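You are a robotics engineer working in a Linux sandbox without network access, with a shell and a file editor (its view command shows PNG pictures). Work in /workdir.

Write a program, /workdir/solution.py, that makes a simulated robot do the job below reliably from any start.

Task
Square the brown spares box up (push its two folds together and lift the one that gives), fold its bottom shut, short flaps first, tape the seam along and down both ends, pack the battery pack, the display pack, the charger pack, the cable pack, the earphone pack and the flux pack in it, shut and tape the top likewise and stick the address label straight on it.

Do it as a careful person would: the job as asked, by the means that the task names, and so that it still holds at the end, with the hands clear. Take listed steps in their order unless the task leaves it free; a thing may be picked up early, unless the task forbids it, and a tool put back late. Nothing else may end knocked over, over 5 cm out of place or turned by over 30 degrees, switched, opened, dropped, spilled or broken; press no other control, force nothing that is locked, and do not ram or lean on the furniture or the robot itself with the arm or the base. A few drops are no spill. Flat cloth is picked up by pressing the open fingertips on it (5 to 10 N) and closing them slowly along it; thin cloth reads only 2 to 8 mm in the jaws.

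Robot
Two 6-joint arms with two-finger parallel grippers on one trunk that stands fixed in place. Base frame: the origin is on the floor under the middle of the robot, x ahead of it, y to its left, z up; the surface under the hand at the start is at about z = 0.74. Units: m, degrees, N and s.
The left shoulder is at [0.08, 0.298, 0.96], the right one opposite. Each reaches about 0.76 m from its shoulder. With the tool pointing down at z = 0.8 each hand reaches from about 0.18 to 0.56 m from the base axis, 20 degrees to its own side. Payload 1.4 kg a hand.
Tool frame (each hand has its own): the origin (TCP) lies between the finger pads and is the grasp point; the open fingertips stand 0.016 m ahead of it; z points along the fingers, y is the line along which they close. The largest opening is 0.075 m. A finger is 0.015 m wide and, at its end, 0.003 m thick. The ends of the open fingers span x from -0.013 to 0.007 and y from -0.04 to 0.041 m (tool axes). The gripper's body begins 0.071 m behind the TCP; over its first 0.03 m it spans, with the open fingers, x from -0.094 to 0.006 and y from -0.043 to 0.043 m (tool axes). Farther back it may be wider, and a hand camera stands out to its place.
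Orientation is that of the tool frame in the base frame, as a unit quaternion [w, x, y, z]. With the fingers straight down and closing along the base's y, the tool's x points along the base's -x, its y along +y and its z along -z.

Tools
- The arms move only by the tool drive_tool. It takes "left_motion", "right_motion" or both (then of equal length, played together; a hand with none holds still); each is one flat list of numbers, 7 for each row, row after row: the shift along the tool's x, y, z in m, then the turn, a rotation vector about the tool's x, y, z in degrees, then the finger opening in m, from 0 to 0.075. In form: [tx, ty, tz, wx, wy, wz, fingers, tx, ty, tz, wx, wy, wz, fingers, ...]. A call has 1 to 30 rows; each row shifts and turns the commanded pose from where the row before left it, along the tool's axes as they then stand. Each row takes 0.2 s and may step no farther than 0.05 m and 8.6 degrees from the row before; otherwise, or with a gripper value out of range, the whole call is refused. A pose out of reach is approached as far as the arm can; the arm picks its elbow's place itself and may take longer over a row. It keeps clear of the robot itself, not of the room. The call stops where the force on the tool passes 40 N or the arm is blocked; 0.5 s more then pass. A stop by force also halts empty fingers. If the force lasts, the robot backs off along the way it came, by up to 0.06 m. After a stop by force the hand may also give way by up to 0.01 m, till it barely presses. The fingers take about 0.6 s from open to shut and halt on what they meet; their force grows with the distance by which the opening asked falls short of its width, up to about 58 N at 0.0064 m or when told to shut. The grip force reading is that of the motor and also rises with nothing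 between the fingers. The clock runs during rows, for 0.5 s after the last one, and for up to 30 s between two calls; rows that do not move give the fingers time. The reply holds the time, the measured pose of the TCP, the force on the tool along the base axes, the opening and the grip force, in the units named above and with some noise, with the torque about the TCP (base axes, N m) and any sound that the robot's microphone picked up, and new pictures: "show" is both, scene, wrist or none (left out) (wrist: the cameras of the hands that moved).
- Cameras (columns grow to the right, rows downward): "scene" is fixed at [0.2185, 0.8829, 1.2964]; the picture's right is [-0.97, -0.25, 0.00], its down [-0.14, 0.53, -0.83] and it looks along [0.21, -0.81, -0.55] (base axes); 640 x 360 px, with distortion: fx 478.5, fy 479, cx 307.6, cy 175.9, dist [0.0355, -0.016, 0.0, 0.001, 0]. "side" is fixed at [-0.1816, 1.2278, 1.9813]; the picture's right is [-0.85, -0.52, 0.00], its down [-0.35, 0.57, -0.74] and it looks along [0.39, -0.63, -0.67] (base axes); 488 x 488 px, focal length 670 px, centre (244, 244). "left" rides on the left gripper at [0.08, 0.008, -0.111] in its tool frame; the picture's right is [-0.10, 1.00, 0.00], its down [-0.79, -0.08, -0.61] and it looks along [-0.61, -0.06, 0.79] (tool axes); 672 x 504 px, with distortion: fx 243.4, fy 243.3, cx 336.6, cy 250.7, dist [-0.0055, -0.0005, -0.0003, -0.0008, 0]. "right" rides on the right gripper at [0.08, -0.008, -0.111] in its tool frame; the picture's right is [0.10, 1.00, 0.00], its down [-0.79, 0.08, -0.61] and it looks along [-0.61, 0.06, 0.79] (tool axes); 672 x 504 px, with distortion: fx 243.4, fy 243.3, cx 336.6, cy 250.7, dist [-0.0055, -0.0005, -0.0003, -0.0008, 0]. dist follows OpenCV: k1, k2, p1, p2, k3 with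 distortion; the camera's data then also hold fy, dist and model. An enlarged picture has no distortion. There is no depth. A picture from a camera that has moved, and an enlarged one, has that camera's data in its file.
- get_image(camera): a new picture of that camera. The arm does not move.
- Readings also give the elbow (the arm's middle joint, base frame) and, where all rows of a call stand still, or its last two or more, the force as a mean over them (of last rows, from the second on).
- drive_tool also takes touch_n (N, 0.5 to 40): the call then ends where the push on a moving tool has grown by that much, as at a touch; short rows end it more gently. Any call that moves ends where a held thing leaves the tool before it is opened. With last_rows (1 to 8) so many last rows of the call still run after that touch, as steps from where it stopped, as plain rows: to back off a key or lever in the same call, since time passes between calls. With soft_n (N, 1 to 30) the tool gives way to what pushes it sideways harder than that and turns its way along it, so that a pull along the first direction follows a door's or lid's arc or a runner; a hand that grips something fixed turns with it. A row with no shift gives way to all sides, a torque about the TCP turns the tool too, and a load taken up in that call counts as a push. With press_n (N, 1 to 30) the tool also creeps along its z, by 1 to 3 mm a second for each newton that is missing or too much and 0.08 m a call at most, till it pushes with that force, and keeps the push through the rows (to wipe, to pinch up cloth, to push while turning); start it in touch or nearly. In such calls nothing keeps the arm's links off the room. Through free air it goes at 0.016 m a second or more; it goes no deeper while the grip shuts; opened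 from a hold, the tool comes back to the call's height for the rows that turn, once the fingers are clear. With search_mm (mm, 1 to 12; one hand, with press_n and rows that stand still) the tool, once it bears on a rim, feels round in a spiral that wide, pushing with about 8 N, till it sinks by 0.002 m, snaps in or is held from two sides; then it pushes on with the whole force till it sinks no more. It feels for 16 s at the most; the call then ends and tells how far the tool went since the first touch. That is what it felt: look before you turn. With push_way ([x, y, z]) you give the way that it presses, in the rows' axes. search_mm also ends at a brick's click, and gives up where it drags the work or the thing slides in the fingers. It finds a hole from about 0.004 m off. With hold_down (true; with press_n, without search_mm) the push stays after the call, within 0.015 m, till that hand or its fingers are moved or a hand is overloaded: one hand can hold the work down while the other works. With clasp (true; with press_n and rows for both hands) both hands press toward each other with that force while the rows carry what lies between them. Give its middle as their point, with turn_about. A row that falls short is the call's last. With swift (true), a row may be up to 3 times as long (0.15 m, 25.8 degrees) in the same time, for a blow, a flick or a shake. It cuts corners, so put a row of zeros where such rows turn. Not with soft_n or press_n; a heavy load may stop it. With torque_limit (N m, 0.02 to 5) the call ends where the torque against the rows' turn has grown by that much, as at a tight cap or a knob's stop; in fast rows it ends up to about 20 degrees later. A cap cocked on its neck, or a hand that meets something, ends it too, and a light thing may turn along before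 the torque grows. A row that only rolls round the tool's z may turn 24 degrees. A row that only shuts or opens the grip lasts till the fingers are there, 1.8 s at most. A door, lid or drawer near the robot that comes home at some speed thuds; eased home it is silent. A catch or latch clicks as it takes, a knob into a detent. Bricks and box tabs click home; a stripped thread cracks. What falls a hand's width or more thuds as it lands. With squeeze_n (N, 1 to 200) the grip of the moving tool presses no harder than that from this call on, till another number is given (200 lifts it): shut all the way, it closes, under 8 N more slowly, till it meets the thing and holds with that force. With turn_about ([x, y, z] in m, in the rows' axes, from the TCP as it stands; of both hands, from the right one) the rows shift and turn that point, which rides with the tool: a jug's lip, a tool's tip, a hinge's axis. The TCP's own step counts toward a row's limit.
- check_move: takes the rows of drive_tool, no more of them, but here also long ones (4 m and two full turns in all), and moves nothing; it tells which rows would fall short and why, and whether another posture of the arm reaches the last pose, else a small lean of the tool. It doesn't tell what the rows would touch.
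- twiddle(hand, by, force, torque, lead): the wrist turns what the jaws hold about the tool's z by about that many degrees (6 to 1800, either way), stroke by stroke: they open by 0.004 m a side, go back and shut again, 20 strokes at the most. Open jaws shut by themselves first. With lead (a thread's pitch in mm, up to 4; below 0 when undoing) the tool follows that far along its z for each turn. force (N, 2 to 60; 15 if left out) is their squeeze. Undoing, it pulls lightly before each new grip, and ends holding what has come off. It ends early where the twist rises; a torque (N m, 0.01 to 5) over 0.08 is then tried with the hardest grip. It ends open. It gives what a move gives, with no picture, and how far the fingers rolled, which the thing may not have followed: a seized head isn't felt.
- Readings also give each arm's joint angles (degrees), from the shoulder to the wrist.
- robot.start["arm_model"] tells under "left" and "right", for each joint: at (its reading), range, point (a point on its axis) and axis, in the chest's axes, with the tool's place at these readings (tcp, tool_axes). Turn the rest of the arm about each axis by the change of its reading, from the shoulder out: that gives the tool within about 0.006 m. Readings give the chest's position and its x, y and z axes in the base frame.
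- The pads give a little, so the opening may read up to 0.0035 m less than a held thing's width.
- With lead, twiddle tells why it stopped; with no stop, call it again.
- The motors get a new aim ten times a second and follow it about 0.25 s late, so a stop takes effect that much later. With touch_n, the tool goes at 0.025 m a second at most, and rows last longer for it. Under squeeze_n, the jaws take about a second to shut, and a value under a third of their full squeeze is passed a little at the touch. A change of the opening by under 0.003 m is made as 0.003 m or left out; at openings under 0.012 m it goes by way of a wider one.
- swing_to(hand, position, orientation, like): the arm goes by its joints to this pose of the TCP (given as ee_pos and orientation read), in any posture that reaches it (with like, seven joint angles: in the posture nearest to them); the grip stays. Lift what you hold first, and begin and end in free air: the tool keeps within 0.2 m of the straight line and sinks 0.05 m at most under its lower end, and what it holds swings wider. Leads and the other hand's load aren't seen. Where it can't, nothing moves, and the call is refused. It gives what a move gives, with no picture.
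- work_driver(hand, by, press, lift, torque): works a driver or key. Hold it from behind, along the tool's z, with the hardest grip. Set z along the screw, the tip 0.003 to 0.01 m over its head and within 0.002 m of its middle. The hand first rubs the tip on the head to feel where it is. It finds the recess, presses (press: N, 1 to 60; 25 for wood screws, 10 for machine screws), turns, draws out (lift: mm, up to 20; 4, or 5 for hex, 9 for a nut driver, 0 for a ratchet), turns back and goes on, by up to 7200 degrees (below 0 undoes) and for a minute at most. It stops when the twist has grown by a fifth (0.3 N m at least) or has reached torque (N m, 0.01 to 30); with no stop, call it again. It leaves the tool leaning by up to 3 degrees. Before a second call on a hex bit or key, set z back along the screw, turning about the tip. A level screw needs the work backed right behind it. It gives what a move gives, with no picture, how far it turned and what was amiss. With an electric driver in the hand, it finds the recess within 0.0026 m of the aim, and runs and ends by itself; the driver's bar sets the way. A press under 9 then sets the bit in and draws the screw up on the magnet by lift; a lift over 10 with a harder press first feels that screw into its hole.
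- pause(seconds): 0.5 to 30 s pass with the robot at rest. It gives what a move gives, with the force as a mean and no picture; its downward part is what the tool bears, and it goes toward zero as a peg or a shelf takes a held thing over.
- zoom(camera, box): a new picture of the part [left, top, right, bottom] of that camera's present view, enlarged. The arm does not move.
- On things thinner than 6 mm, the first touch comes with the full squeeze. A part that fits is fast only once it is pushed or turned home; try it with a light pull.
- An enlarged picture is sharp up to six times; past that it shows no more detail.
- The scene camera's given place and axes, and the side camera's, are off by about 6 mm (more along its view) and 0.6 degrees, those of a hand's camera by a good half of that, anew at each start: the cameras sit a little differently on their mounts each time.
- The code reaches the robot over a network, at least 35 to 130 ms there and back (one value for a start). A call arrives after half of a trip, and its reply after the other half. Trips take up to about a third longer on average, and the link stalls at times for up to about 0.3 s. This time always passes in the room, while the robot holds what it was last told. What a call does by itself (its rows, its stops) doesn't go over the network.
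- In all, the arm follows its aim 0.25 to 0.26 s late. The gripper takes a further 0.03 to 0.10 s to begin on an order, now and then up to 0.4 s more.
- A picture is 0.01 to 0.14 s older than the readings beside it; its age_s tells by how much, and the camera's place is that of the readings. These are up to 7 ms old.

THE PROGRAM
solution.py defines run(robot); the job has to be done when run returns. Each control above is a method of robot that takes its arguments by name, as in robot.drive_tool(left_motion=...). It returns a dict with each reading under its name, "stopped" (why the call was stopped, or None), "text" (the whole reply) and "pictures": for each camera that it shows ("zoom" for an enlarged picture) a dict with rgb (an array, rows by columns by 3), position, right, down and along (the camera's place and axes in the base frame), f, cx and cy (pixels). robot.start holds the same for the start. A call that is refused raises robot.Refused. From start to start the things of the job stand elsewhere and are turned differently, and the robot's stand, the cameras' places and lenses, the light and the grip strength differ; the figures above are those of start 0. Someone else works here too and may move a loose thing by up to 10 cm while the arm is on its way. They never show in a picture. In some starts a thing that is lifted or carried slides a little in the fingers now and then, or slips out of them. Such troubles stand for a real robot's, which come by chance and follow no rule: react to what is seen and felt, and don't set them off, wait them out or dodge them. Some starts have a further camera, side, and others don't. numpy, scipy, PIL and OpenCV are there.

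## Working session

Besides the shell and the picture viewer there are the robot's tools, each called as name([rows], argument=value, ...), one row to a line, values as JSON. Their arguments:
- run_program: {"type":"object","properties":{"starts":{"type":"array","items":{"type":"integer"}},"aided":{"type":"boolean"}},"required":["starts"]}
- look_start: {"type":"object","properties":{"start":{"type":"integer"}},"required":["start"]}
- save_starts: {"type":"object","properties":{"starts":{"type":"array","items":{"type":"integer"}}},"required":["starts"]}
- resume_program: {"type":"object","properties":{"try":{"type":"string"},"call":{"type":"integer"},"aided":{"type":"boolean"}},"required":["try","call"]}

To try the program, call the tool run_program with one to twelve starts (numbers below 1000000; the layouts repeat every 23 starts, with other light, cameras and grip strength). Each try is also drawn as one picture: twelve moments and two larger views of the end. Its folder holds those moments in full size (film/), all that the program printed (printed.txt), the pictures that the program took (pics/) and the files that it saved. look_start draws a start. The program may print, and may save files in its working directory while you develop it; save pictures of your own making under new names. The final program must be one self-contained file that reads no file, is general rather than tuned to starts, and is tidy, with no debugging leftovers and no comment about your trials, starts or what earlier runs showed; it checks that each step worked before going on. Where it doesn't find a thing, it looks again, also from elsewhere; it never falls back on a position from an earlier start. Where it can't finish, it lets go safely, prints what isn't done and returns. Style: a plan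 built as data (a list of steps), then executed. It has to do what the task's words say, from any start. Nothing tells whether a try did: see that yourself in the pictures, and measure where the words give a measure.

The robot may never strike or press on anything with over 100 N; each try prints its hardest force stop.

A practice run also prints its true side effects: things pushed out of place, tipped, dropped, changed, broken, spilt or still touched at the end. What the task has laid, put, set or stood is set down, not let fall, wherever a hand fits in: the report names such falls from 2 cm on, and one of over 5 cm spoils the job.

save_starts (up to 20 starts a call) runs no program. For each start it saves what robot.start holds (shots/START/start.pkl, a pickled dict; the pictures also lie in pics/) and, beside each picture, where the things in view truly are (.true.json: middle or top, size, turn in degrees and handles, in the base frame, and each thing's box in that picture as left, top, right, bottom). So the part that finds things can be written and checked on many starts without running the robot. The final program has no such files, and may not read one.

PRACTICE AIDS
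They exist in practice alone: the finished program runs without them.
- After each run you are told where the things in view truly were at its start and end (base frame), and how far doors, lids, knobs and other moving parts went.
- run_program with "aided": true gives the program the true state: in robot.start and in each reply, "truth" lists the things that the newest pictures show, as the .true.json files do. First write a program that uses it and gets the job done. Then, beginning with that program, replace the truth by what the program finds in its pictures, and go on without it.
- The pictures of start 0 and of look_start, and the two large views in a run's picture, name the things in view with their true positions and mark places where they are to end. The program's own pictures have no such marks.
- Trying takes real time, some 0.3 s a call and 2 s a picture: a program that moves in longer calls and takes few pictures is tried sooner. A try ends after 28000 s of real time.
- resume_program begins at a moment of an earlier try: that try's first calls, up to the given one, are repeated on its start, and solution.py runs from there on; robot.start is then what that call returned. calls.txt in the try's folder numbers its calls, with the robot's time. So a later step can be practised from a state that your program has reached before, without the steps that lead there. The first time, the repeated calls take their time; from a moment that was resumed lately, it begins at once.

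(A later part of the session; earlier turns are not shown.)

```bash
cd /workdir && cat prog/b_see.py
```

```text
# ---------------------------------------------------------------- pictures

COLUMNS, ROWS = 672, 504
LENS = vec(0.08, 0.008, -0.111)
JITTER = vec(0.25, 0.25, 0.25, 0.001, 0.001, 0.001)
Fit = namedtuple('Fit', 'values spread share count shifts')


def hidden(pixels, opening):
    """Whether these pixels of a hand camera may be covered by its own gripper."""
    k = opening / OPEN
    half = np.interp(pixels[..., 1], (194, 195, 320, 365, 430, ROWS), (-1, 10 + 68 * k, 100 + 90 * k, 110 + 85 * k, 160, 100))
    return np.abs(pixels[..., 0] - 340) < half


def sample(image, pixels):
    pixels = pixels.astype(np.float32)
    return cv2.remap(image, pixels[..., 0], pixels[..., 1], cv2.INTER_LINEAR)


def ramp(value, zero, one):
    return np.clip((value - zero) * (1 / (one - zero)), 0, 1)


class View:
    """A picture of a hand camera, and where it was taken."""

    def __init__(self, arm, picture):
        self.arm, self.reading = arm, arm.reading
        self.lens = picture['f'], picture.get('fy', picture['f']), picture['cx'], picture['cy'], *picture.get('dist', [0] * 4)[:4]
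        place, axes = arm.ideal().chain(arm.reading)[2:]
        self.mount = axes.T @ (picture['position'] - place), axes.T @ np.column_stack([picture[k] for k in ('right', 'down', 'along')])
        self.rgb = np.array(picture['rgb'], np.uint8)
        r, g, b = cv2.split(np.log(cv2.GaussianBlur(self.rgb.astype(np.float32), (0, 0), 0.8) + 4))
        self.logs = np.stack([r - g, g - b, np.maximum(np.maximum(r, g), b)])
        self.clear = (~hidden(np.stack(np.meshgrid(range(COLUMNS), range(ROWS)), -1), arm.width)).astype(np.uint8)
        self.shift = np.zeros(6)
        self.place = self.axes = self.basis = None
        self.locate()

    def tints(self):
        """How much redder, yellower and lighter than the table each pixel is, as logarithms."""
        return self.logs - self.arm.cast.astype(np.float32)[:, None, None]

    def tints_at(self, points):
        tints, visible = self.spread_out(cv2.merge(list(self.tints())), points)
        return tints[visible].T

    def locate(self):
        """Sets the camera's pose from the arm's calibration, and how that pose depends on it."""
        errors = self.arm.errors
        points, lines, place, axes = self.arm.chain(self.reading + errors[:6])
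        self.place = place + axes @ (self.mount[0] + errors[9:12])
        self.axes = axes @ rotation(errors[6:9]) @ self.mount[1]
        one, none = np.eye(3), np.zeros((3, 3))
        swings = (np.radians(np.cross(about, self.place - at)).T for about, at in ((lines, points), (one, points[0])))
        self.basis = np.block([[np.transpose(lines), axes, none, one, none], [next(swings), none, axes, next(swings), one]])

    def project(self, points, shift=None):
        shift = self.shift if shift is None else shift
        d = (points - self.place - shift[3:]) @ (rotation(shift[:3]) @ self.axes)
        fx, fy, cx, cy, k1, k2, p1, p2 = self.lens
        x, y = (d[..., k] / np.maximum(d[..., 2], 0.01) for k in (0, 1))
        r = np.minimum(x * x + y * y, 4)
        k = 1 + k1 * r + k2 * r * r
        return np.stack([cx + fx * (x * k + 2 * p1 * x * y + p2 * (r + 2 * x * x)),
                         cy + fy * (y * k + p1 * (r + 2 * y * y) + 2 * p2 * x * y)], -1)

    def outline(self, pixels, spacing):
        """Points on the outline of projected convex solids, each a mix of two corners, and their normals."""
        mask = np.zeros((2 * ROWS, 2 * COLUMNS), np.uint8)
        found, first = [np.zeros((0, 5))], 0
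        for corners in pixels:
            hull = cv2.convexHull(corners.astype(np.float32), returnPoints=False)[:, 0]
            cv2.fillConvexPoly(mask, np.round(np.clip(corners[hull], -3000, 3000) * 16).astype(np.int32), 1, shift=3)
            for i, j in zip(hull, np.roll(hull, -1)):
                side = corners[j] - corners[i]
                count = round(min(norm(side), 900) / spacing)
                found += [[(first + i, first + j, (k + 0.5) / count, side[1] / norm(side), -side[0] / norm(side))] for k in range(count)]
            first += len(corners)
        found = np.concatenate(found)
        if len(found):
            at, normals = mix(np.concatenate(pixels), found), found[:, 3:]
            filled = [sample(mask, 2 * (at + k * normals)[None])[0] > 0 for k in (-3, 1.2, 5)]
            framed = (at > 6).all(1) & (at < (COLUMNS - 7, ROWS - 7)).all(1)
            found = found[filled[0] & ~filled[1] & ~filled[2] & framed & (sample(self.clear, at[None])[0] > 0)]
        return found

    def seek(self, member, at, normals, reach):
        """How far along each normal a thing's colour ends, and how sure that is."""
        steps = np.arange(-reach - 4, reach + 4.1, 0.5)
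        pixels, side = at[:, None] + steps[:, None] * normals[:, None], normals[:, None, ::-1] * (1.3, -1.3)
        inside, rgb = (sum(sample(image, pixels + k * side) / np.float32(3) for k in (-1, 0, 1)) for image in (member, self.rgb))
        band, clear = cv2.blur(inside, (6, 1)), sample(self.clear, pixels)
        score = np.roll(band, 5, 1) * (1 - np.roll(band, -5, 1)) * np.roll(clear, -6, 1) * np.roll(clear, 6, 1)
        score = (score * np.exp(-0.25 * (steps / reach) ** 2))[:, 8:-8]
        slope, index = np.sum((np.roll(rgb, 1, 1) - np.roll(rgb, -1, 1)) ** 2, 2), np.arange(len(steps))
        peak = (slope * (np.abs(index - 8 - score.argmax(1)[:, None]) <= 4)).argmax(1)
        slope = slope * (np.abs(index - peak[:, None]) <= 2) + 1e-6
        return slope @ steps / slope.sum(1), score.max(1)

    def spread_out(self, image, points):
        """The image's values at a grid of points in the room, and whether each is in view."""
        pixels = self.project(points)
        return sample(image, pixels), (sample(self.clear, pixels) > 0) & ((points - self.place) @ self.axes[:, 2] > 0.02)


def mix(corners, found):
    return corners[found[:, 0].astype(int)] * (1 - found[:, 2:3]) + corners[found[:, 1].astype(int)] * found[:, 2:3]


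def align(views, model, guess, spread, colour, reaches=(22, 14, 8, 5, 3, 3), learn=False, spacing=7):
    """Fits the values of a model made of convex solids to the outline of its colour in the views.

    The cameras may shift within the doubt of the arms' calibration; with learn, that is updated.
    """
    guess, spread, n, m = vec(*guess), vec(*spread), len(guess), len(DOUBT)
    arms = list(dict.fromkeys(view.arm for view in views))
    size = n + m * len(arms) + 6 * len(views)
    maps = np.zeros((len(views), n + 6, size))
    for k, view in enumerate(views):
        a, b = n + m * arms.index(view.arm), n + m * len(arms) + 6 * k
        maps[k, :n, :n], maps[k, n:, a:a + m], maps[k, n:, b:b + 6] = np.diag(spread), view.basis @ view.arm.doubt, np.diag(JITTER)
    members, state, nudges = [colour(*view.tints()) for view in views], np.zeros(size), np.concatenate([spread, JITTER]) * 1e-3
    for reach in reaches:
        values = guess + spread * state[:n]
        solids = model(*values)
        corners = [np.concatenate(solids)] + [np.concatenate(model(*(values + d))) for d in np.diag(nudges[:n])]
        slopes, misses, sure = [np.zeros((0, size))], [[]], [[]]
        for view, member, own in zip(views, members, maps):
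            shift = own[n:] @ state
            pixels = [view.project(c, shift) for c in corners] + [view.project(corners[0], shift + d) for d in np.diag(nudges[n:])]
            found = view.outline(np.split(pixels[0], np.cumsum([len(s) for s in solids])[:-1]), spacing)
            if len(found):
                offset, score = view.seek(member, mix(pixels[0], found), found[:, 3:], reach)
                slope = np.array([(mix(p - pixels[0], found) * found[:, 3:]).sum(1) for p in pixels[1:]]).T / nudges
                slopes, misses, sure = slopes + [slope @ own], misses + [-offset], sure + [score]
        slopes, misses, sure = np.concatenate(slopes), np.concatenate(misses), np.concatenate(sure) > 0.35
        change = np.zeros(size)
        for k in range(8):
            weights = sure / (1 + ((misses + slopes @ change) / max(reach * 0.8 ** k / 2, 0.8)) ** 2) ** 2 / (2 + reach ** 2 / 4)
            normal = slopes.T @ (slopes * weights[:, None]) + np.eye(size)
            change = -np.linalg.solve(normal, slopes.T @ (weights * misses) + state)
        state = state + change
    good, left = sure & (np.abs(misses + slopes @ change) < 1.6), np.linalg.inv(normal)
    if learn:
        for k, arm in enumerate(arms):
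            part = slice(n + m * k, n + m * k + m)
            arm.correct(arm.doubt @ state[part], arm.doubt @ np.linalg.cholesky(left[part, part]))
        for view, shift in zip(views, state[n + m * len(arms):].reshape(-1, 6) * JITTER):
            view.shift = shift
            view.locate()
    return Fit(guess + spread * state[:n], spread * np.sqrt(np.diag(left)[:n]), good.sum() / max(len(good), 1), good.sum(), maps[:, n:] @ state)


class Viewpoints:
    """A stock of postures of one arm, above the table and on its own side, to look from."""

    def __init__(self, arm):
        angles = np.random.default_rng(0).uniform((-25, -25, 45, -10, 40, -110), (60, 80, 150, 82, 140, 110), (120000, 6))
        hull, (places, axes) = arm.hull(angles), arm.forward(angles, LENS * (1, arm.side, 1))
        low, high, wrist = (hull * (1, arm.side, 1)).min(1), hull.max(1), arm.chain(angles)[0][3]
        safe = (low > (0.17, 0.03, LOW_CLEAR)).all(1) & (low[:, 2] < 1.17) & (high[:, 0] < 0.54) & (axes[:, 2, 2] < -0.6)
        safe &= (hull[..., 1].min(1) > -0.37) & (wrist[:, 1] > -0.31) & (wrist[:, 1] * arm.side > 0.07)
        mount = np.column_stack([(-0.1 * arm.side, 1, 0), (-0.79, -0.08 * arm.side, -0.61), (-0.61, -0.06 * arm.side, 0.79)])
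        self.arm, self.angles, self.places, self.axes, self.low = arm, angles[safe], places[safe], axes[safe] @ mount, low[safe, 2]

    def missed(self, points):
        """For each posture, the share of the points that its camera would not see."""
        d = (points[None] - self.places[:, None]) @ self.axes
        pixels = (336, 251) + 243 * d[..., :2] / np.maximum(d[..., 2:], 0.01)
        framed = (pixels > 25).all(2) & (pixels < (COLUMNS - 25, ROWS - 25)).all(2)
        return 1 - (framed & ~hidden(pixels + (0, 18), self.arm.opening + 0.012)).mean(1)

    def best(self, points, floor, stand=None, avoid=()):
        """A near posture that shows the points, from about this stand and unlike the ones to avoid."""
        cost = 20 * self.missed(points) + np.abs(self.angles - self.arm.wanted).max(1) / 150 + 100 * (self.low < floor)
        cost += 4 * np.linalg.norm(self.places - points.mean(0), axis=1)
        if stand is not None:
            cost += 8 * np.linalg.norm(self.places - stand, axis=1)
        for angles in avoid:
            cost += 4 * np.exp(-np.sum(((self.angles - angles) / (15, 25, 30, 25, 30, 70)) ** 2, 1) / 2)
        return self.angles[cost.argmin()]


# ---------------------------------------------------------------- shapes and colours

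LENGTH, WIDTH, HALF, FLAP, CARD = 0.22, 0.15, 0.048, 0.076, 0.004
CUBE = np.array([(i, j, k) for i in (0, 1) for j in (0, 1) for k in (0, 1)], float)


def block(corner, a, b, c):
    return corner + CUBE @ np.array([a, b, c])


def tube(shear, flaps):
    """Walls and flaps: x along the length, z toward the end with the first four of the eight flaps."""
    x, y = X * LENGTH / 2, heading(shear) * WIDTH / 2
    corners, solids = [-x - y, x - y, x + y, y - x], []
    for k in range(4):
        p, q = corners[k], corners[(k + 1) % 4]
        along = unit(q - p)
        out, half, slot = cross(along, Z), HALF - CARD * (k % 2), 0.001 + 0.003 * (k % 2)
        solids.append(block(p - half * Z, q - p, out * CARD, 2 * half * Z))
        for end, fold in ((Z, flaps[k]), (-Z, flaps[4 + k])):
            face = out * cos(fold) + end * sin(fold)
            solids.append(block(p + slot * along + half * end + (out - face) * CARD / 2, q - p - 2 * slot * along,
                                face * CARD, (end * cos(fold) - out * sin(fold)) * FLAP))
    return np.array(solids)


def lying_tube(x, y, yaw, shear):
    u = heading(yaw)
    return tube(shear, [0] * 8) @ np.array([u, Z, cross(u, Z)]) + vec(x, y, TABLE + CARD + WIDTH / 2 * sin(shear))


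CARD_TINT, GRIPPER_TINT = vec(0.163, 0.165, -0.3), vec(-0.04, -0.12, -1.5)


def brown(red, yellow, light):
    return ramp(red + yellow, 0.1, 0.22) * ramp(red, 0.02, 0.09) * ramp(red + yellow, 0.8, 0.6)


def cream(red, yellow, light):
    return ramp(cv2.magnitude(red, yellow), 0.1, 0.05) * ramp(light, -0.8, -0.5)


def blue(red, yellow, light):
    return ramp(yellow, -0.18, -0.3) * ramp(red, -0.06, -0.14)


def black(red, yellow, light):
    return ramp(light, -0.45, -0.8) * ramp(cv2.magnitude(red + 0.05, yellow + 0.12), 0.25, 0.15)


def white(red, yellow, light):
    return ramp(cv2.magnitude(red + 0.05, yellow + 0.15), 0.1, 0.05) * ramp(light, -0.5, -0.2)


def orange(red, yellow, light):
    return ramp(red, 0.18, 0.28) * ramp(yellow, 0, 0.15) * ramp(yellow / np.maximum(red, 0.1), 3, 2)


def green(red, yellow, light):
    return ramp(red, -0.1, -0.2) * ramp(yellow, -0.24, -0.14)


def purple(red, yellow, light):
    return ramp(yellow, -0.18, -0.3) * ramp(red, -0.07, -0.01)


def scarlet(red, yellow, light):
    return ramp(red - np.maximum(yellow, 0), 0.15, 0.4)


def printed(colour):
    """A colour together with the white print on it."""
    def both(red, yellow, light):
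        return np.maximum(colour(red, yellow, light), ramp(cv2.magnitude(red, yellow), 0.07, 0.13) * (1 - brown(red, yellow, light)) * ramp(light, -0.9, -0.6))
    return both


Pack = namedtuple('Pack', 'width length height colour')
PACKS = {'battery': Pack(0.05, 0.07, 0.022, blue), 'display': Pack(0.05, 0.068, 0.024, black),
         'charger': Pack(0.046, 0.06, 0.036, white), 'cable': Pack(0.042, 0.072, 0.028, orange),
         'earphone': Pack(0.048, 0.056, 0.03, green), 'flux': Pack(0.042, 0.042, 0.032, purple)}


def placed(solids, x, y, yaw, z=TABLE):
    return [solid @ rotation(-yaw * Z) + vec(x, y, z) for solid in solids]


def brick(x0, x1, y0, y1, z0, z1):
    return block(vec(x0, y0, z0), (x1 - x0) * X, (y1 - y0) * Y, (z1 - z0) * Z)


def disc(x, y, radius, z0, z1):
    return np.array([vec(x, y, z) + radius * heading(yaw) for z in (z0, z1) for yaw in range(0, 360, 15)])


def pack_shape(pack):
    """Only the top of the white pack differs enough from the table."""
    return [brick(-pack.width / 2, pack.width / 2, -pack.length / 2, pack.length / 2, (pack.height - 0.001) * (pack.colour is white), pack.height)]


GUN_SHAPE = [brick(-0.15, -0.021, -0.0293, -0.0094, 0.0155, 0.044), disc(0.039, 0.0075, 0.038, 0.054, 0.055)]
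GUN_OUTLINE = [GUN_SHAPE[0], disc(0.039, 0.0075, 0.055, 0, 0.055), brick(-0.02, 0.154, -0.063, -0.005, 0, 0.055)]
LABEL_SHAPE = [brick(-0.0382, 0.0382, -0.0574, 0.0574, 0.0755, 0.0758)]

CELL = 0.004
GRID = np.stack(np.meshgrid(np.arange(0.1, 0.9, CELL), np.arange(-0.7, 0.75, CELL), 0.0, indexing='ij'), -1)[:, :, 0]


def plan_view(views, colour, z):
    """The mean of a colour over the views, on a level plane."""
    total = seen = 0
    for view in views:
        values, visible = view.spread_out(colour(*view.tints()), GRID + z * Z)
        weight = visible * ramp(np.linalg.norm(GRID + z * Z - view.place, axis=2) / (view.place[2] - z), 3.5, 1.5)
        total, seen = total + values * weight, seen + weight
    return (total / np.maximum(seen, 0.3)).astype(np.float32)


def cells(points):
    """Places as the columns and rows of a plan view."""
    return (np.asarray(points)[..., :2] - GRID[0, 0, :2])[..., ::-1] / CELL


def cell_of(point):
    return tuple(np.clip(np.round(cells(point)[::-1]).astype(int), 0, np.array(GRID.shape[:2]) - 1))


def distance_to(mask):
    return cv2.distanceTransform((~mask).astype(np.uint8), cv2.DIST_L2, 5) * CELL


def range_from(point):
    return np.linalg.norm(GRID - level(point, 0), axis=2)


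def footprint(solids, margin=0.0, shape=GRID.shape[:2]):
    """The cells of a plan view that lie under the solids."""
    mask = np.zeros(shape, np.uint8)
    for solid in solids:
        cv2.fillConvexPoly(mask, cv2.convexHull(np.round(cells(solid) * 8).astype(np.int32)), 1, shift=3)
    return distance_to(mask > 0) <= margin


def route(toll, prize, start):
    """The cheapest way from the start, with a toll for each cell passed and a price for ending there."""
    far, toll = prize.astype(np.float32), toll.astype(np.float32)
    for _ in range(250):
        for kernel, length in ((cv2.MORPH_CROSS, 1), (cv2.MORPH_RECT, 1.42)):
            far = np.minimum(far, cv2.erode(far, cv2.getStructuringElement(kernel, (3, 3))) + toll * np.float32(length))
    way = [cell_of(start)]
    while far[way[-1]] < prize[way[-1]] - 0.1 and len(way) < 400:
        i, j = way[-1]
        way.append(min(((i + a, j + b) for a in (-1, 0, 1) for b in (-1, 0, 1) if a or b),
                       key=lambda cell: far[cell] + toll[i, j] * np.hypot(cell[0] - i, cell[1] - j)))
    return np.array([GRID[cell] for cell in way])


def find_shape(image, shape, yaws):
    """The place and yaw at which a shape stands out most in a plan view, and how much."""
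    half, best = int(np.linalg.norm(np.concatenate(shape) * FLAT, axis=1).max() / CELL) + 6, (-1,)
    for yaw in yaws:
        inner, outer = (footprint(placed(shape, *GRID[half, half, :2], yaw), margin, (2 * half + 1,) * 2) for margin in (0, 0.016))
        rim = outer & ~inner
        score = cv2.filter2D(image, -1, inner / inner.sum() - 0.6 * rim / rim.sum(), borderType=cv2.BORDER_CONSTANT)
        cell = np.unravel_index(score.argmax(), score.shape)
        best = max(best, (score[cell], *GRID[cell][:2], yaw))
    return vec(*best[1:]), best[0]


def find_edge(image, places, inward, half):
    """The one of these places where a straight edge of the image's bright part lies, and the way inward."""
    def contrast(line):
        place, way = line
        points = place + np.linspace(-half, half, 80)[:, None] * cross(Z, way)
        return np.diff(sample(image, cells([points - 0.008 * way, points + 0.008 * way])), axis=0).sum()
    return max(((place, heading(inward + turn)) for place in places for turn in range(-10, 11)), key=contrast)


def patch(x0, x1, y0, y1, z=TABLE):
    return np.array([(x, y, z) for x in np.linspace(x0, x1, 4) for y in np.linspace(y0, y1, 4)])
```

```bash
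cd /workdir && cat prog/c_job.py prog/d_packs.py
```

```text
# ---------------------------------------------------------------- the job


class Job:
    """What is known about the things on the table, and the ways to look at them."""

    def __init__(self, robot):
        self.body = Body(robot)
        self.left, self.right = self.arms = self.body.arms
        self.stock = {arm: Viewpoints(arm) for arm in self.arms}
        self.survey = []
        self.box, self.floor = None, LOW_CLEAR

    def box_outline(self):
        return list(lying_tube(*self.box))

    def picture(self, arm):
        return View(arm, self.body.call('get_image', camera=arm.name)['pictures'][arm.name])

    def look(self, targets, avoid=(), floor=None):
        """Takes each hand to where it sees its points, and a picture there."""
        floor = floor or self.floor
        self.body.rise(*targets, height=floor + 0.01)
        self.body.swing({arm: self.stock[arm].best(points, floor, avoid=[view.reading for view in avoid if view.arm is arm])
                         for arm, points in targets.items()}, floor)
        return [self.picture(arm) for arm in targets]

    def hover(self, goals):
        return self.body.hover(goals, self.floor + 0.01)

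    def rise(self, *arms):
        return self.body.rise(*arms, height=self.floor + 0.01)

    def park(self, *arms):
        """Takes the hands up and out to their own sides."""
        if arms:
            self.hover({arm: Goal(vec(0.3, 0.28 * arm.side, 0.98), frame(0.35 * X - Z, -X)) for arm in arms})

    def sight(self, arm, shape, colour, pose, yaws, region):
        """Looks at a thing where it was last seen, and farther round if it is not there."""
        views = []
        for reach in (0.04, 0.13, 0.13, 0.3):
            around = patch(-reach, reach, -reach, reach) + level(pose, 0)
            for _ in range(2):
                views += self.look({arm: around}, views)
            found = find(views, shape, colour, region & (range_from(pose) < reach + 0.16), yaws)
            if found is not None:
                return found
        raise Trouble('it is not where it was')


def balance(views, measure, tint):
    """Sets each camera's colour cast so that what is measured in its views has this tint, as a rule."""
    for arm in {view.arm for view in views}:
        arm.cast = arm.cast + np.median(np.hstack([measure(view).reshape(3, -1) for view in views if view.arm is arm]), 1) - tint


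def find(views, shape, colour, region, yaws):
    """The place and yaw of a thing that lies on the table within the region, or None."""
    low, high = np.concatenate(shape).min(0), np.concatenate(shape).max(0)
    body = printed(colour) if low[2] == 0 else colour
    image = plan_view(views, body, TABLE + high[2]) * region
    if body is not colour:
        tinted = cv2.GaussianBlur(plan_view(views, colour, TABLE + high[2] / 2), (0, 0), 0.015 / CELL)
        image = image * plan_view(views, body, TABLE + 0.003) * ramp(tinted, 0.05, 0.25)
    for _ in range(3):
        guess, score = find_shape(image, shape, yaws)
        turns = (0, 90) if 0 < abs((high - low) @ (X - Y)) < 0.035 else (0,)
        fit = max((align(views, lambda *pose: placed(shape, *pose), guess + turn * Z, (0.015, 0.015, 20), body, (20, 14, 8, 5, 3, 3), spacing=4)
                   for turn in turns), key=lambda fit: fit.share)
        log('find', colour.__name__, guess, score, fit.values, fit.share, fit.count)
        if score > 0.15 and fit.share > 0.6 and fit.count > 15:
            return fit.values
        image = image * ~footprint(placed(shape, *guess), 0.01)
    return None


def calibrate(job):
    """Finds the flat box, and from many views of it the errors of the joints and camera mounts."""
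    for arm in job.arms:
        arm.opening = 0
    views, middle = [], patch(0.2, 0.66, -0.26, 0.3)
    for _ in range(2):
        views += job.look({arm: middle for arm in job.arms}, views, CLEAR)
    balance(views, lambda view: view.tints()[:, 440:500, 300:400], GRIPPER_TINT)
    rough = find_shape(plan_view(views, brown, TABLE + 0.008), lying_tube(0, 0, 0, 2), range(-150, 30, 4))[0]
    fit = align(views, lying_tube, (*rough, 2), (0.02, 0.02, 5, 0.01), brown, (30, 22, 14, 8, 5, 3, 3))
    log('rough', rough, fit[:4])
    corners = lying_tube(*fit.values).reshape(-1, 3)
    corners = corners[cv2.convexHull(corners[:, :2].astype(np.float32), returnPoints=False)[:, 0]]
    for k in range(10):
        ends = {arm: corners[corners[:, 1] * arm.side > fit.values[1] * arm.side] for arm in job.arms}
        views += job.look({arm: corners if k < 5 else ends[arm] for arm in job.arms}, views)
    inside = placed([patch(-0.15, 0.15, -0.09, 0.09, 0.008)], *fit.values[:3])[0][None]
    balance(views, lambda view: view.tints_at(inside), CARD_TINT)
    fit = align(views, lying_tube, fit.values, (0.02, 0.02, 5, 0.01), brown, (30, 22, 14, 8, 5))
    fit = align(views, lying_tube, fit.values, (1e-4, 1e-4, 0.02, 0.01), brown, (30, 22, 14, 8, 5, 3, 3), learn=True)
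    log('fine', fit[:4])
    job.survey, job.box = views, fit.values


def fixtures(job, top):
    """The cells that are off the table or under something that is not to be moved."""
    movable = [placed(pack_shape(PACKS[name]), *pose)[0] for name, pose in job.packs.items()]
    taken = (top < 0.6) & ~footprint([*movable, *lying_tube(*job.box), *placed(GUN_OUTLINE, *job.gun)], 0.025) & job.table
    return ~job.table | (GRID[..., 1] > 0.6) | (cv2.morphologyEx(taken.astype(np.uint8), cv2.MORPH_OPEN, np.ones((11, 11))) > 0)


def survey(job):
    """Looks over the table till its edges, the tape gun, the label and all packs are found."""
    views, sides = [], {job.left: patch(0.2, 0.75, 0.05, 0.6), job.right: patch(0.22, 0.78, -0.5, 0)}
    for _ in range(3):
        for _ in range(3):
            views += job.look(sides, views, CLEAR)
        seen = job.survey + views
        top = plan_view(seen, cream, TABLE)
        near, way = find_edge(top, [vec(x, 0, 0) for x in np.arange(0.11, 0.48, 0.002)], 0, 0.42)
        side, left = find_edge(top, [near + 0.3 * way + y * Y for y in np.arange(-0.64, -0.3, 0.002)], 90, 0.27)
        job.edge, job.wall, job.depth = near[0], side[1], (GRID - near) @ way
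        job.table = (job.depth > 0) & (job.depth < 0.65) & ((GRID - side) @ left > 0)
        job.gun = find(seen, GUN_SHAPE, scarlet, job.table & (GRID[..., 1] < 0.1), range(-180, 180, 8))
        job.label = find(seen, LABEL_SHAPE, white, job.table & (GRID[..., 1] < job.wall + 0.26), range(-180, 0, 10))
        if job.gun is not None and job.label is not None:
            job.loose = job.table & (job.depth < 0.5) & (GRID[..., 1] > job.wall + 0.25) & (GRID[..., 1] < 0.66)
            job.loose &= ~footprint(placed(GUN_SHAPE, *job.gun), 0.04)
            job.packs = {name: find(seen, pack_shape(pack), pack.colour, job.loose, range(0, 180, 15)) for name, pack in PACKS.items()}
            log('survey', job.edge, job.wall, job.gun, job.label, job.packs)
            if all(pose is not None for pose in job.packs.values()):
                job.fixed = fixtures(job, top)
                return
        job.survey = []
    raise Trouble('the tape gun, the label or a pack was not found')


# ---------------------------------------------------------------- moving the packs

BEAM, DRAG_REACH, PACK_TILT, PACK_OFFSET, PACK_DEPTH = 0.17, 0.65, 9, 0.011, 0.009


def pack_solid(name, pose):
    return placed(pack_shape(PACKS[name]._replace(colour=None)), *pose)[0]


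def locate_pack(job, name):
    pose, pack = job.packs[name], PACKS[name]
    others = footprint([pack_solid(*other) for other in job.packs.items() if other[0] != name])
    job.packs[name] = job.sight(job.left if pose[1] > -0.03 else job.right, pack_shape(pack), pack.colour, pose,
                                range(0, 180, 15), job.loose & ~others)
    return job.packs[name]


def pack_grasp(name, pose, turn, tilt):
    x = heading(pose[2] + turn)
    return Goal(level(pose, TABLE + PACKS[name].height - PACK_DEPTH) + PACK_OFFSET * x, frame(sin(tilt) * x - cos(tilt) * Z, x))


def raised(goal, height):
    return goal._replace(place=goal.place + height * Z)


def reachable(arm, goal, margin=3):
    """Whether the arm gets to the goal and a little above it, clear of the robot's trunk."""
    return min(arm.margin(goal), arm.margin(raised(goal, 0.03))) > margin and arm.hull(arm.solve(goal))[:, 0].min() > BEAM


def find_grasp(arm, name, pose, tilts=(9, 3, 15, -3, -9, 21, -15)):
    """The turn and tilt with which the arm can take a pack by its width, or None."""
    turns = (90, -90) if PACKS[name].length > PACKS[name].width else (90, -90, 0, 180)
    for tilt in tilts:
        good = [turn for turn in turns if reachable(arm, pack_grasp(name, pose, turn, tilt))]
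        if good:
            return min(good, key=lambda turn: abs(arm.solve(pack_grasp(name, pose, turn, tilt))[5])), tilt
    return None


def obstacles(job, name):
    """Everything that a pack could run into."""
    solids = [pack_solid(*other) for other in job.packs.items() if other[0] != name]
    return footprint(solids + placed(GUN_OUTLINE, *job.gun) + job.box_outline()) | job.fixed


def holds(arm, name):
    return -0.007 < arm.width - PACKS[name].width < 0.004


def pick_up(job, name, turn, tilt):
    """Takes a pack from the table with the left hand. False if it is not held."""
    body, arm = job.body, job.left
    goal = pack_grasp(name, job.packs[name], turn, tilt)._replace(opening=PACKS[name].width + 0.022)
    if job.hover({arm: goal}) and body.move({arm: raised(goal, 0.025)}) and body.move({arm: goal}, 0.012):
        rep('pick', arm)
        if norm(arm.at() - goal.place) < 0.009 and body.grip(arm, 0, squeeze_n=14) and holds(arm, name):
            body.move({arm: raised(goal, 0.03)._replace(opening=0)}, 0.015)
            if holds(arm, name) and job.rise(arm) and holds(arm, name):
                return True
    body.grip(arm, goal.opening, squeeze_n=200)
    job.rise(arm)
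    return False


def set_down(job, name, pose, turn, tilt):
    body, arm, goal = job.body, job.left, pack_grasp(name, pose, turn, tilt)
    job.hover({arm: goal})
    if holds(arm, name):
        body.move({arm: raised(goal, 0.02)})
        body.move({arm: raised(goal, -0.002)}, 0.008)
    body.grip(arm, PACKS[name].width + 0.018, squeeze_n=200)
    job.rise(arm)
    job.packs[name] = pose


def free_place(job, name, zone, turn, tilt):
    """A pose outside the zone where the held pack can be set down and taken up again, or None."""
    room = distance_to(obstacles(job, name))
    cost = np.abs(GRID[..., 0] - 0.3) - 0.3 * GRID[..., 1] - 6 * np.minimum(room, 0.07) + 9 * ((room < 0.052) | (distance_to(zone) < 0.054) | (range_from(job.left.shoulder) > 0.49))
    for _ in range(12):
        cell = np.unravel_index(cost.argmin(), cost.shape)
        if cost[cell] > 5:
            break
        for roll in (60, -60, 90, -90, 30, -30, 0):
            pose = vec(*GRID[cell][:2], yaw_of(job.left.shoulder - GRID[cell]) + roll - turn)
            if all(reachable(job.left, pack_grasp(name, pose, turn, angle), 6) for angle in (tilt, PACK_TILT)):
                return pose
        cost += 9 * (range_from(GRID[cell]) < 0.02)
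    return None


def drag_way(job, name, zone):
    """A way for a pack out of the zone, if possible to where the left hand can take it."""
    taken, outline = obstacles(job, name), footprint([pack_solid(name, (*GRID[14, 14, :2], job.packs[name][2]))], 0, (29, 29))
    gap = distance_to(cv2.dilate(taken.astype(np.uint8), outline.astype(np.uint8)) > 0)
    reach = [range_from(arm.shoulder) for arm in job.arms]
    toll = 1 + 12 * ramp(gap, 0.02, 0) + 40 * (gap == 0) + 1000 * ((distance_to(job.fixed) < 0.025) | (np.minimum(*reach) > DRAG_REACH))
    prize = 80 * (reach[0] > 0.455) + 100 * reach[0] + 150 * ramp(gap, 0.03, 0.01) + 1e5 * ((distance_to(zone) < 0.054) | (reach[0] > DRAG_REACH))
    return route(toll, prize + 1000 * (GRID[..., 0] < 0.23), job.packs[name])


def slide(body, paths, press):
    """Presses fingertips on something and takes it along their paths."""
    body.move({arm: path[0] for arm, path in paths.items()}, 0.006)
    pressed = {}
    for arm, path in paths.items():
        pulls = [0.45 * (b.place - a.place) / max(norm(b.place - a.place), 0.005) for a, b in zip(path, path[1:])]
        pressed[arm] = [goal._replace(force=press * (pull - Z)) for goal, pull in zip(path[:1] + path + path[-1:], [0, 0] + pulls + pulls[-1:])]
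    body.play(pressed)
    body.move({arm: path[-1]._replace(place=arm.at()) for arm, path in paths.items()}, rows=2)


def drag(job, name, way):
    """Slides a pack along a way, or as far along it as one arm reaches, with a fingertip on its top."""
    parts = {arm: way[np.cumprod(np.linalg.norm((way - arm.shoulder) * FLAT, axis=1) < DRAG_REACH + 0.035) > 0] for arm in job.arms}
    arm = max(parts, key=lambda arm: len(parts[arm]))
    way = parts[arm]
    if len(way) < 2:
        raise Trouble(f'the {name} pack is out of reach')
    places = way[np.linspace(0, len(way) - 1, len(way) // 3 + 2).astype(int)] + (TABLE + PACKS[name].height) * Z
    paths = [[Goal(p, arm.lean(p + 0.015 * Z, -Z, side * cross(Z, p - arm.shoulder)), 0) for p in places] for side in (-arm.side, arm.side)]
    path = max(paths, key=lambda path: min(min(arm.margin(goal) for goal in path), 3))
    log('way', way[::max(len(way) // 5, 1), :2], way[-1])
    job.park(*(other for other in job.arms if other is not arm and other.at()[1] * other.side < 0.2))
    if job.hover({arm: path[0]}) and job.body.move({arm: raised(path[0], 0.015)}):
        slide(job.body, {arm: path}, 7)
        rep('dragged', arm)
        job.packs[name] = vec(*arm.at()[:2], job.packs[name][2])
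    job.rise(arm)


def clear_zone(job, zone):
    """Moves the packs out of a part of the table."""
    misses = dict.fromkeys(PACKS, 0)
    for _ in range(20):
        inside = [name for name, pose in job.packs.items() if (footprint([pack_solid(name, pose)]) & zone).any()]
        if not inside:
            return
        name = min(inside, key=lambda name: norm(job.packs[name][:2] - job.left.shoulder[:2]))
        if not (footprint([pack_solid(name, locate_pack(job, name))]) & zone).any():
            continue
        grasp = find_grasp(job.left, name, job.packs[name])
        place = grasp and free_place(job, name, zone, *grasp)
        log('clear', name, job.packs[name], grasp, place)
        if place is None or misses[name] % 3 == 2:
            drag(job, name, drag_way(job, name, zone))
        elif pick_up(job, name, *grasp):
            set_down(job, name, place, *grasp)
        misses[name] += 1
        locate_pack(job, name)
        log('now', job.packs[name], DEV['T'].get(name + ' pack', {}).get('centre'), DEV['T'].get(name + ' pack', {}).get('tilt'))
    raise Trouble('the packs are still in the way')
```

```bash
cd /workdir && cat prog/e_square.py prog/z_plan.py prog/dev.py build.py lg.sh
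```

```text
# ---------------------------------------------------------------- squaring the box up

FOLD = (LENGTH + WIDTH) / 2
STILTS, UPRIGHT = TABLE + FLAP + HALF, TABLE + CARD / 2 + HALF


def flat_place(job):
    """Where the flat box is best opened: well on the table, with room for a finger beside the tape gun."""
    taken = footprint(placed(GUN_OUTLINE, *job.gun))
    for y in np.arange(-0.01, 0.15, 0.005):
        pose = vec(max(0.38, job.edge + 0.1), y, -87)
        if not (taken & footprint(placed([brick(-FOLD, FOLD, -0.125, 0.125, 0, 0), brick(0, FOLD + 0.03, -0.04, 0.04, 0, 0)], *pose), 0.012)).any():
            break
    return pose


def work_zone(job):
    """The part of the table that the box and the hands need."""
    target = flat_place(job)
    swept = [solid for pose in np.linspace(job.box[:3], target, 6)[1:] for solid in lying_tube(*pose, 2)]
    return footprint(swept, 0.008) | (range_from(level(target, 0) - (FOLD + 0.02) * heading(target[2])) < 0.065) | (GRID[..., 1] < 0.23)


def make_room(job):
    clear_zone(job, work_zone(job))


def locate_lying(job, shear=2):
    """Measures the place, yaw and shear of the box while it lies on a long wall."""
    views, guess = [], vec(*job.box[:3], shear)
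    for attempt in range(3):
        corners = lying_tube(*guess).reshape(-1, 3)[::7]
        for _ in range(1 + attempt):
            views += job.look({arm: corners if attempt == 0 else patch(0.2, 0.66, -0.26, 0.3) for arm in job.arms}, views)
        if attempt:
            guess[:3] = find_shape(plan_view(views, brown, TABLE + 0.008), lying_tube(0, 0, 0, 2), range(-150, 30, 4))[0]
        fits = [align(views, lying_tube, guess + vec(0, 0, 0, more), (0.02, 0.02, 5, 15), brown, (40, 30, 22, 14, 8, 5, 3, 3))
                for more in ((0,) if shear == 2 else (0, -20, 20, 2 - shear))]
        fit = max(fits, key=lambda fit: fit.share)
        log('lying', fit.values, fit.share, fit.count, state(2))
        if fit.share > 0.6:
            job.box = fit.values
            return job.box
    raise Trouble('the box is not to be seen')


def slide_flat(job):
    """Slides the flat box to its place with a fingertip of each hand."""
    target = flat_place(job)
    for _ in range(6):
        pose = locate_lying(job)[:3]
        change = target - pose
        if norm(change[:2]) < 0.015 and abs(change[2]) < 5:
            return
        change *= min(1, 40 / max(abs(change[2]), 1))
        paths = {arm: [] for arm in job.arms}
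        for k in np.linspace(0, 1, int(norm(change[:2]) / 0.012 + abs(change[2]) / 5) + 3):
            for arm in job.arms:
                out = heading(90 * arm.side + (k - 0.5) * change[2])
                place = level(pose + k * change, TABLE + 0.009) + 0.095 * out
                paths[arm].append(Goal(place, arm.lean(place, 0.25 * X - Z - 0.4 * out, -X), 0))
        if job.hover({arm: path[0] for arm, path in paths.items()}) and job.body.move({arm: raised(path[0], 0.015) for arm, path in paths.items()}):
            slide(job.body, paths, 5)
            job.box[:3] = pose + change
        job.rise(*job.arms)
    raise Trouble('the flat box does not slide')


def folds(job):
    """The box's left fold and its hinge on the table, and the ways along and across it."""
    x, y, yaw, shear = job.box
    u = heading(yaw)
    middle = vec(x, y, TABLE + CARD) - WIDTH / 2 * cos(shear) * u
    return middle - LENGTH / 2 * u, middle + LENGTH / 2 * u, u, cross(Z, u)


def stop_at_fold(fold, u, v):
    """The left fingertip as a stop at the left fold."""
    return Goal(level(fold, TABLE) - 0.004 * u, frame(sin(42) * u - cos(42) * Z + 0.1 * v, -v), 0)


def shifted(goal, by, **changes):
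    return goal._replace(place=goal.place + by, **changes)


def touch_down(job, goals):
    """Brings fingertips down on the table, and tells how high it is to each of them."""
    job.hover(goals)
    job.body.move({arm: raised(goal, 0.015) for arm, goal in goals.items()})
    job.body.move({arm: raised(goal, -0.004) for arm, goal in goals.items()}, 0.005)
    return [np.clip(arm.at()[2] - TABLE, -0.005, 0.005) for arm in goals]


def crack(job):
    """Pushes the two folds together and lifts the right one as it gives, till the end walls are upright."""
    body, left, right = job.body, job.left, job.right
    fold, hinge, u, v = folds(job)
    stop, push = stop_at_fold(fold, u, v), Goal(level(hinge, TABLE) + (WIDTH + 0.005) * u, frame(0.08 * v - Z, -v), 0)
    ground = touch_down(job, {left: shifted(stop, -0.014 * u), right: shifted(push, 0.014 * u)})
    stop, push = raised(stop, ground[0]), raised(push, ground[1] + 0.003)
    body.move({left: shifted(stop, 0.002 * Z - 0.014 * u), right: shifted(push, 0.001 * Z + 0.014 * u)}, rows=2)
    body.move({left: raised(stop, 0.001), right: push}, 0.005)

    def squeeze(angle, force, rows=2):
        place = hinge + (WIDTH + 0.003) * (cos(angle) * u + sin(angle) * Z) + (ground[1] - 0.004) * Z
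        way = unit(place - stop.place)
        return body.move({left: stop._replace(force=force * (way @ u) * u - (4 + 0.3 * force) * Z),
                          right: push._replace(place=place, force=0.4 * Z - force * way)}, rows=rows)

    squeeze(1, 6)
    squeeze(12, 6, 4)
    span = norm(right.at() - left.at())
    for force in (12, 16, 19, 22, 25, 28, 31, 31):
        squeeze(np.interp(force, (12, 22), (14, 22)), force, 3)
        rep(f'F{force} {(span - norm(right.at() - left.at())) * 1000:.1f}', right); peek()
        if norm(right.at() - left.at()) < span - 0.002 - 0.00056 * force:
            break
    extra, angle = 0, 12
    for _ in range(16):
        reach = right.at() - (left.at() - stop.place) @ u * u - hinge
        last, angle = angle, atan(reach[2] + 0.004, reach @ u)
        if angle > 92 or angle < 10:
            break
        extra = np.clip(extra + 0.15 * (10 - (angle - last)), -3, 8)
        squeeze(angle + 10, np.interp(angle, (14, 25, 60, 95), (force, 0.6 * force, 6, 5)) + extra)
        log('arc', angle, norm(reach), extra)
    body.pause(3)
    for back in np.arange(angle - 10, 35, -12):
        squeeze(back, np.interp(back, (30, 60, 90), (-6, 0, 2)))
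    body.move({left: shifted(stop, 0.004 * Z - 0.01 * u), right: push._replace(place=right.at() + 0.03 * u)})
    body.move({left: shifted(stop, 0.05 * Z - 0.04 * u)})
    job.rise(left, right)
    job.box[:2] += (WIDTH / 2 * (cos(45) - 1) * u)[:2]
    job.box[3] = 45


def overbend(job, most):
    """Takes the raised fold between two fingers and bends the walls past square, since they spring back."""
    body, left, right = job.body, job.left, job.right
    fold, hinge, u, v = folds(job)

    def notch(angle, force=0, slope=None, off=0):
        tilt = np.interp(angle, (0, 90, 145), (45, 40, 22))
        corner = hinge + WIDTH * (cos(angle) * u + sin(angle) * Z) + 0.0035 * (u + Z)
        upper = corner - 0.033 * (cos(tilt) + sin(tilt) / np.tan(np.radians(max(angle, 90 - tilt)))) * u
        place, way = upper + 0.0165 * (cos(tilt) * u - sin(tilt) * Z), unit(corner - fold)
        way = way if slope is None else cos(slope) * u + sin(slope) * Z
        return Goal(place + off * way, right.lean(place, 0.15 * v - cos(tilt) * Z - sin(tilt) * u, -v), 0.03, -force * way)

    stop, start = stop_at_fold(fold, u, v), job.box[3]
    job.hover({right: notch(start, off=0.05)})
    stop = raised(stop, touch_down(job, {left: shifted(stop, -0.014 * u)})[0])
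    body.move({left: shifted(stop, 0.002 * Z - 0.014 * u), right: notch(start, off=0.04)}, rows=2)
    body.move({left: raised(stop, 0.001), right: notch(start, off=0.012)}, 0.008)
    body.move({left: stop._replace(force=-5 * Z), right: notch(start, 2)}, 0.006)
    rep('nest'); peek()
    angles = np.arange(start, 108, 4)
    body.play({left: [stop._replace(force=3 * u - 7 * Z)] * len(angles), right: [notch(angle, 4.5) for angle in angles]})
    rep('108'); peek()
    body.move({right: notch(108, 7, 62)}, rows=2)
    body.move({left: shifted(stop, 0.003 * Z - 0.005 * u)})
    body.move({left: shifted(stop, 0.1 * Z - 0.15 * u)}, 0.025)
    rep('free'); peek()
    body.play({right: [notch(angle, 6, 62) for angle in np.linspace(108, most, 12)]})
    rep('most', right); peek()
    zoom(hinge, 0.3)
    body.pause(9)
    peek()
    body.play({right: [notch(angle, np.interp(angle, (90, most), (0, 4)), 62) for angle in np.linspace(most, 88, 12)]
               + [notch(88, off=off) for off in (0.02, 0.04)]})
    job.rise(left, right)
    job.box[:2] += (WIDTH / 2 * (cos(90) - cos(start)) * u)[:2]
    job.box[3] = 90


def square_up(job):
    most = 140
    for _ in range(6):
        if job.box[3] < 25:
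            job.floor = LOW_CLEAR
            slide_flat(job)
            job.floor = 0.92
            crack(job)
        else:
            overbend(job, most)
            most += 4
        if locate_lying(job, job.box[3])[3] > 84:
            return
    raise Trouble('the box does not stay square')


def clasp(job, middle, yaw, gap=0.0, force=0.0):
    """Goals for the two shut hands against the end walls."""
    u, goals = heading(yaw), {}
    for arm in job.arms:
        inward = arm.side * u
        place = middle - (LENGTH / 2 + CARD + gap) * inward
        goals[arm] = Goal(place, arm.lean(place, 0.68 * inward - 0.7 * Z + 0.22 * cross(Z, u), cross(u, Z)), 0, force * inward)
    return goals


def take_between(job, middle, yaw, force):
    job.hover(clasp(job, middle, yaw, 0.035))
    job.body.move(clasp(job, middle, yaw, 0.014))
    job.body.move(clasp(job, middle, yaw), 0.005)
    job.body.move(clasp(job, middle, yaw, 0, force), rows=3)


def let_go(job, middle, yaw):
    job.body.move(clasp(job, middle, yaw, 0.004), rows=2)
    job.body.move(clasp(job, middle, yaw, 0.035), 0.012)
    job.rise(*job.arms)


def stand_up(job):
    """Lifts the open box between two fingertips, off its middle, so that it swings bottom up."""
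    x, y, yaw, _ = job.box
    pivot = vec(x, y, TABLE + CARD + WIDTH / 2) - 0.033 * heading(yaw + 90)
    take_between(job, pivot, yaw, 4)
    rep('clasp')
    job.body.move(clasp(job, pivot + 0.12 * Z, yaw, 0, 4), 0.01)
    peek('up')
    middle = vec(max(0.41, job.edge + 0.13), 0.02, STILTS + 0.033)
    job.body.move(clasp(job, middle + 0.035 * Z, -80, 0, 3), 0.012)
    peek('over')
    job.body.move(clasp(job, middle - 0.003 * Z, -80, 0, 3), 0.008)
    peek('down')
    job.floor = 1.0
    let_go(job, middle, -80)
    peek()
    job.box, job.middle, job.flaps = vec(*middle[:2], -80, 90), STILTS, np.zeros(8)
    locate_box(job)


def locate_box(job):
    """Measures the place, yaw and shear of the box while it stands."""
    views = []
    model = lambda x, y, yaw, shear: placed(tube(shear, job.flaps), x, y, yaw, job.middle)
    for attempt in range(3):
        corners = np.concatenate(model(*job.box))[::7]
        for _ in range(2):
            views += job.look({arm: corners for arm in job.arms}, views)
        fit = align(views, model, job.box, (0.02, 0.02, 8, 8), brown, (40, 30, 22, 14, 8, 5, 3, 3))
        log('standing', fit.values, fit.share, fit.count, state(2))
        if fit.share > 0.6:
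            job.box = fit.values
            return job.box
    raise Trouble('the box is not to be seen')
PLAN = [
    ('find the box', calibrate),
    ('find the other things', survey),
    ('move the packs out of the way', make_room),
    ('square the box up', square_up),
    ('stand it bottom up', stand_up),
]


def run(robot):
    job = Job(robot)
    for name, step, *arguments in PLAN:
        step(job, *arguments)


# ======== development only
import pickle, json, base64, zlib, traceback, time
np.set_printoptions(suppress=True, precision=4, linewidth=220)
DEV = dict(n=0, T={}, job=None)
def fmt(a):
    if isinstance(a, (float, np.floating)): return f'{a:.4g}'
    if isinstance(a, (tuple, list)): return '(' + ' '.join(map(fmt, a)) + ')'
    if isinstance(a, np.ndarray): return '[' + ' '.join(fmt(x) for x in a) + ']'
    return str(a)
def log(*a):
    with open('log.txt', 'a') as f: f.write(f"[{DEV['n']}] " + ' '.join(map(fmt, a)) + '\n')
def note(r):
    for t in r.get('truth') or []: DEV['T'][t['name'].replace('brown spares ', '')] = dict(t, n=DEV['n'])
def state(fresh=4):
    T = {k: v for k, v in DEV['T'].items() if v['n'] > DEV['n'] - fresh}; t = T.get('box', {})
    N = {k.replace('back', 'kack'): v['now'] for k, v in T.items() if 'now' in v}
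    th = [v if 'kack' not in k else round(180 - v, 1) for k, v in N.items() if 'wall' in k]
    c = ''
    if t and t['tilt'] > 80:
        o = [vec(*T[k]['centre']) for k in ('box left wall', 'box back wall', 'box right wall') if k in T]; f = vec(*t['centre']); v = cross(Z, heading(t['yaw']))
        if o and th: s = np.sign((o[0] - f) @ v); c = f + 0.077 * v * s + 0.075 * cos(th[0]) * heading(t['yaw'])
    return f"T: c={fmt(c)} front={t.get('centre')} yaw={t.get('yaw')} tilt={t.get('tilt')} th={th[:1]} " + ' '.join(f"{''.join(w[0] for w in k.split()[1:3]).upper()}={v:.0f}" for k, v in sorted(N.items()) if 'flap' in k and abs(v) > 2)
def peek(tag='', cams=('scene', 'side')):
    if not DEV['T']: return
    b = DEV['job'].body
    for c in cams:
        if c in DEV['cams']: b.call('get_image', camera=c)
    log(tag, state(len(cams)))
def rep(tag, *arms):
    for a in arms or DEV['job'].arms:
        log(tag, a.name[0], 'tip', a.at().round(3), 'e', ((a.at() - a.goal().place) * 1000).round(), 'F', DEV['job'].body.reply[a.name + '_force'], 'g', a.width)
def zoom(p, half=0.15, cam='scene'):
    P = DEV['cams'].get(cam)
    if P is None: return
    hh, w = (360, 640) if cam == 'scene' else (488, 488)
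    d = np.array(p) - P['position']; z = d @ P['along']; u = P['cx'] + P['f'] * (d @ P['right']) / z; v = P['cy'] + P['f'] * (d @ P['down']) / z
    a = min(max(P['f'] * half / z, w / 12), w / 2 - 1); b = a * hh / w; u = np.clip(u, a, w - a); v = np.clip(v, b, hh - b)
    DEV['job'].body.call('zoom', camera=cam, box=[int(u - a), int(v - b), int(u + a), int(v + b)])
_call = Body.call
def call(self, control, **a):
    DEV['n'] += 1; r = _call(self, control, **a); note(r)
    if control != 'zoom':
        ex = [l for l in r['text'].split('\n') if not l.startswith(('left', 'right', 'chest', 'clock', 'taken', 'stops so far', 'heard: rip'))]
        if ex: log('TEXT', ex)
    for c, P in (r.get('pictures') or {}).items():
        P = dict(P, cam=a.get('camera', c), zoom=control == 'zoom', n=DEV['n'], truth=r.get('truth'), arms={m.name: {k: v for k, v in m.__dict__.items()} for m in self.arms})
        P['jpg'] = cv2.imencode('.png', P.pop('rgb'), [cv2.IMWRITE_PNG_COMPRESSION, 1])[1]
        with open('shots.pkl', 'ab') as f: pickle.dump(P, f)
    return r
Body.call = call
_play = Body.play
def play(self, paths):
    for arm, path in paths.items():
        m = [arm.margin(g) for g in path]
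        if min(m) < -0.5: log('REACH', arm.name, traceback.extract_stack()[-3].name, traceback.extract_stack()[-2].name, int(np.argmin(m)), len(m), round(min(m)), arm.solve(path[int(np.argmin(m))]).round())
    return _play(self, paths)
Body.play = play
def plain(x):
    if isinstance(x, Arm): return ('ARM', x.name)
    if isinstance(x, tuple) and hasattr(x, '_fields'): return ('NT', type(x).__name__, [plain(y) for y in x])
    if isinstance(x, dict): return {k: plain(v) for k, v in x.items()}
    if isinstance(x, list): return [plain(v) for v in x]
    if hasattr(x, '__dict__') and type(x).__name__ in globals(): return ('OBJ', type(x).__name__, plain(x.__dict__))
    return x
def rich(x, job):
    if isinstance(x, tuple) and x and isinstance(x[0], str):
        if x[0] == 'ARM': return getattr(job, x[1])
        if x[0] == 'NT': return globals()[x[1]](*[rich(y, job) for y in x[2]])
        if x[0] == 'OBJ': o = object.__new__(globals()[x[1]]); o.__dict__.update(rich(x[2], job)); return o
    if isinstance(x, dict): return {k: rich(v, job) for k, v in x.items()}
    if isinstance(x, list): return [rich(v, job) for v in x]
    return x
def checkpoint(job, k):
    S = dict(k=k, n=DEV['n'], T=DEV['T'], cams=DEV['cams'], arms=[a.__dict__ for a in job.arms], reply={k: v for k, v in job.body.reply.items() if k not in ('pictures', 'truth', 'arm_model')},
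             job=plain({k: v for k, v in job.__dict__.items() if k not in ('body', 'left', 'right', 'arms', 'stock', 'survey')}))
    with open('state.txt', 'a') as f: f.write(f"{k} {DEV['n']} {base64.b64encode(zlib.compress(pickle.dumps(S))).decode()}\n")
_Job = Job.__init__
def init(job, robot):
    S = RESUME and pickle.loads(zlib.decompress(base64.b64decode(RESUME)))
    if S: robot.start.update(S['reply'])
    _Job(job, robot); DEV['job'] = job; DEV['first'] = 0
    if S:
        for a, d in zip(job.arms, S['arms']): a.__dict__.update(d)
        job.__dict__.update(rich(S['job'], job)); DEV.update(n=S['n'], T=S['T'], cams=S['cams'], first=S['k'])
    else:
        DEV['cams'] = {c: {k: v for k, v in P.items() if k != 'rgb'} for c, P in robot.start['pictures'].items() if c in ('scene', 'side')}; note(robot.start)
Job.__init__ = init
def watched(k, name, step):
    def go(job, *a):
        if k < DEV['first'] or k >= LAST: return
        checkpoint(job, k); log(f'==== {k} {name}  clock', job.body.reply['clock']); t = time.process_time()
        try: out = step(job, *a)
        except Trouble as e: log('TROUBLE', e); peek(); raise
        except Exception as e: log(traceback.format_exc()[-700:]); raise Trouble('CRASH ' + repr(e))
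        log('done', state(), 'cpu', time.process_time() - t)
        if k + 1 == min(LAST, len(PLAN)): checkpoint(job, k + 1)
        return out
    return go
PLAN[:] = [(s[0], watched(k, s[0], s[1]), *s[2:]) for k, s in enumerate(PLAN)]
_run = run
def run(robot):
    try: _run(robot)
    except Trouble as e: print('TROUBLE', e)
#!/usr/bin/env python3
"""build.py [-r RUN START STEP] [-l LAST] [extra.py]"""
import sys,glob
a=sys.argv[1:]; res=None; last=999; extra=''
while a:
    if a[0]=='-r':
        d=f'runs/{int(a[1]):03d}_start{a[2]}'; k,n,res=[l.split() for l in open(d+'/state.txt') if l.split()[0]==a[3]][-1]; print('try',d[5:],'call',n); a=a[4:]
    elif a[0]=='-l': last=int(a[1]); a=a[2:]
    else: extra+=open(a[0]).read(); a=a[1:]
src=''.join(open(f).read() for f in sorted(glob.glob('prog/?_*.py')))
open('solution.py','w').write(src+extra+f'\nRESUME={res!r}\nLAST={last}\n'+open('prog/dev.py').read())
compile(open('solution.py').read(),'solution.py','exec')
#!/bin/bash
# lg.sh [step] [run] : log of the last run from this step on
d=${2:+$(ls -d runs/$(printf %03d $2)_*)}; d=${d:-$(ls -d runs/$(ls runs | tail -1 | cut -c1-3)_*)}
for x in $d; do echo "## $x"; sed -n "/==== ${1:-0} /,\$p" $x/log.txt | grep -v "\] find " | cut -c1-${W:-190}; done
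```

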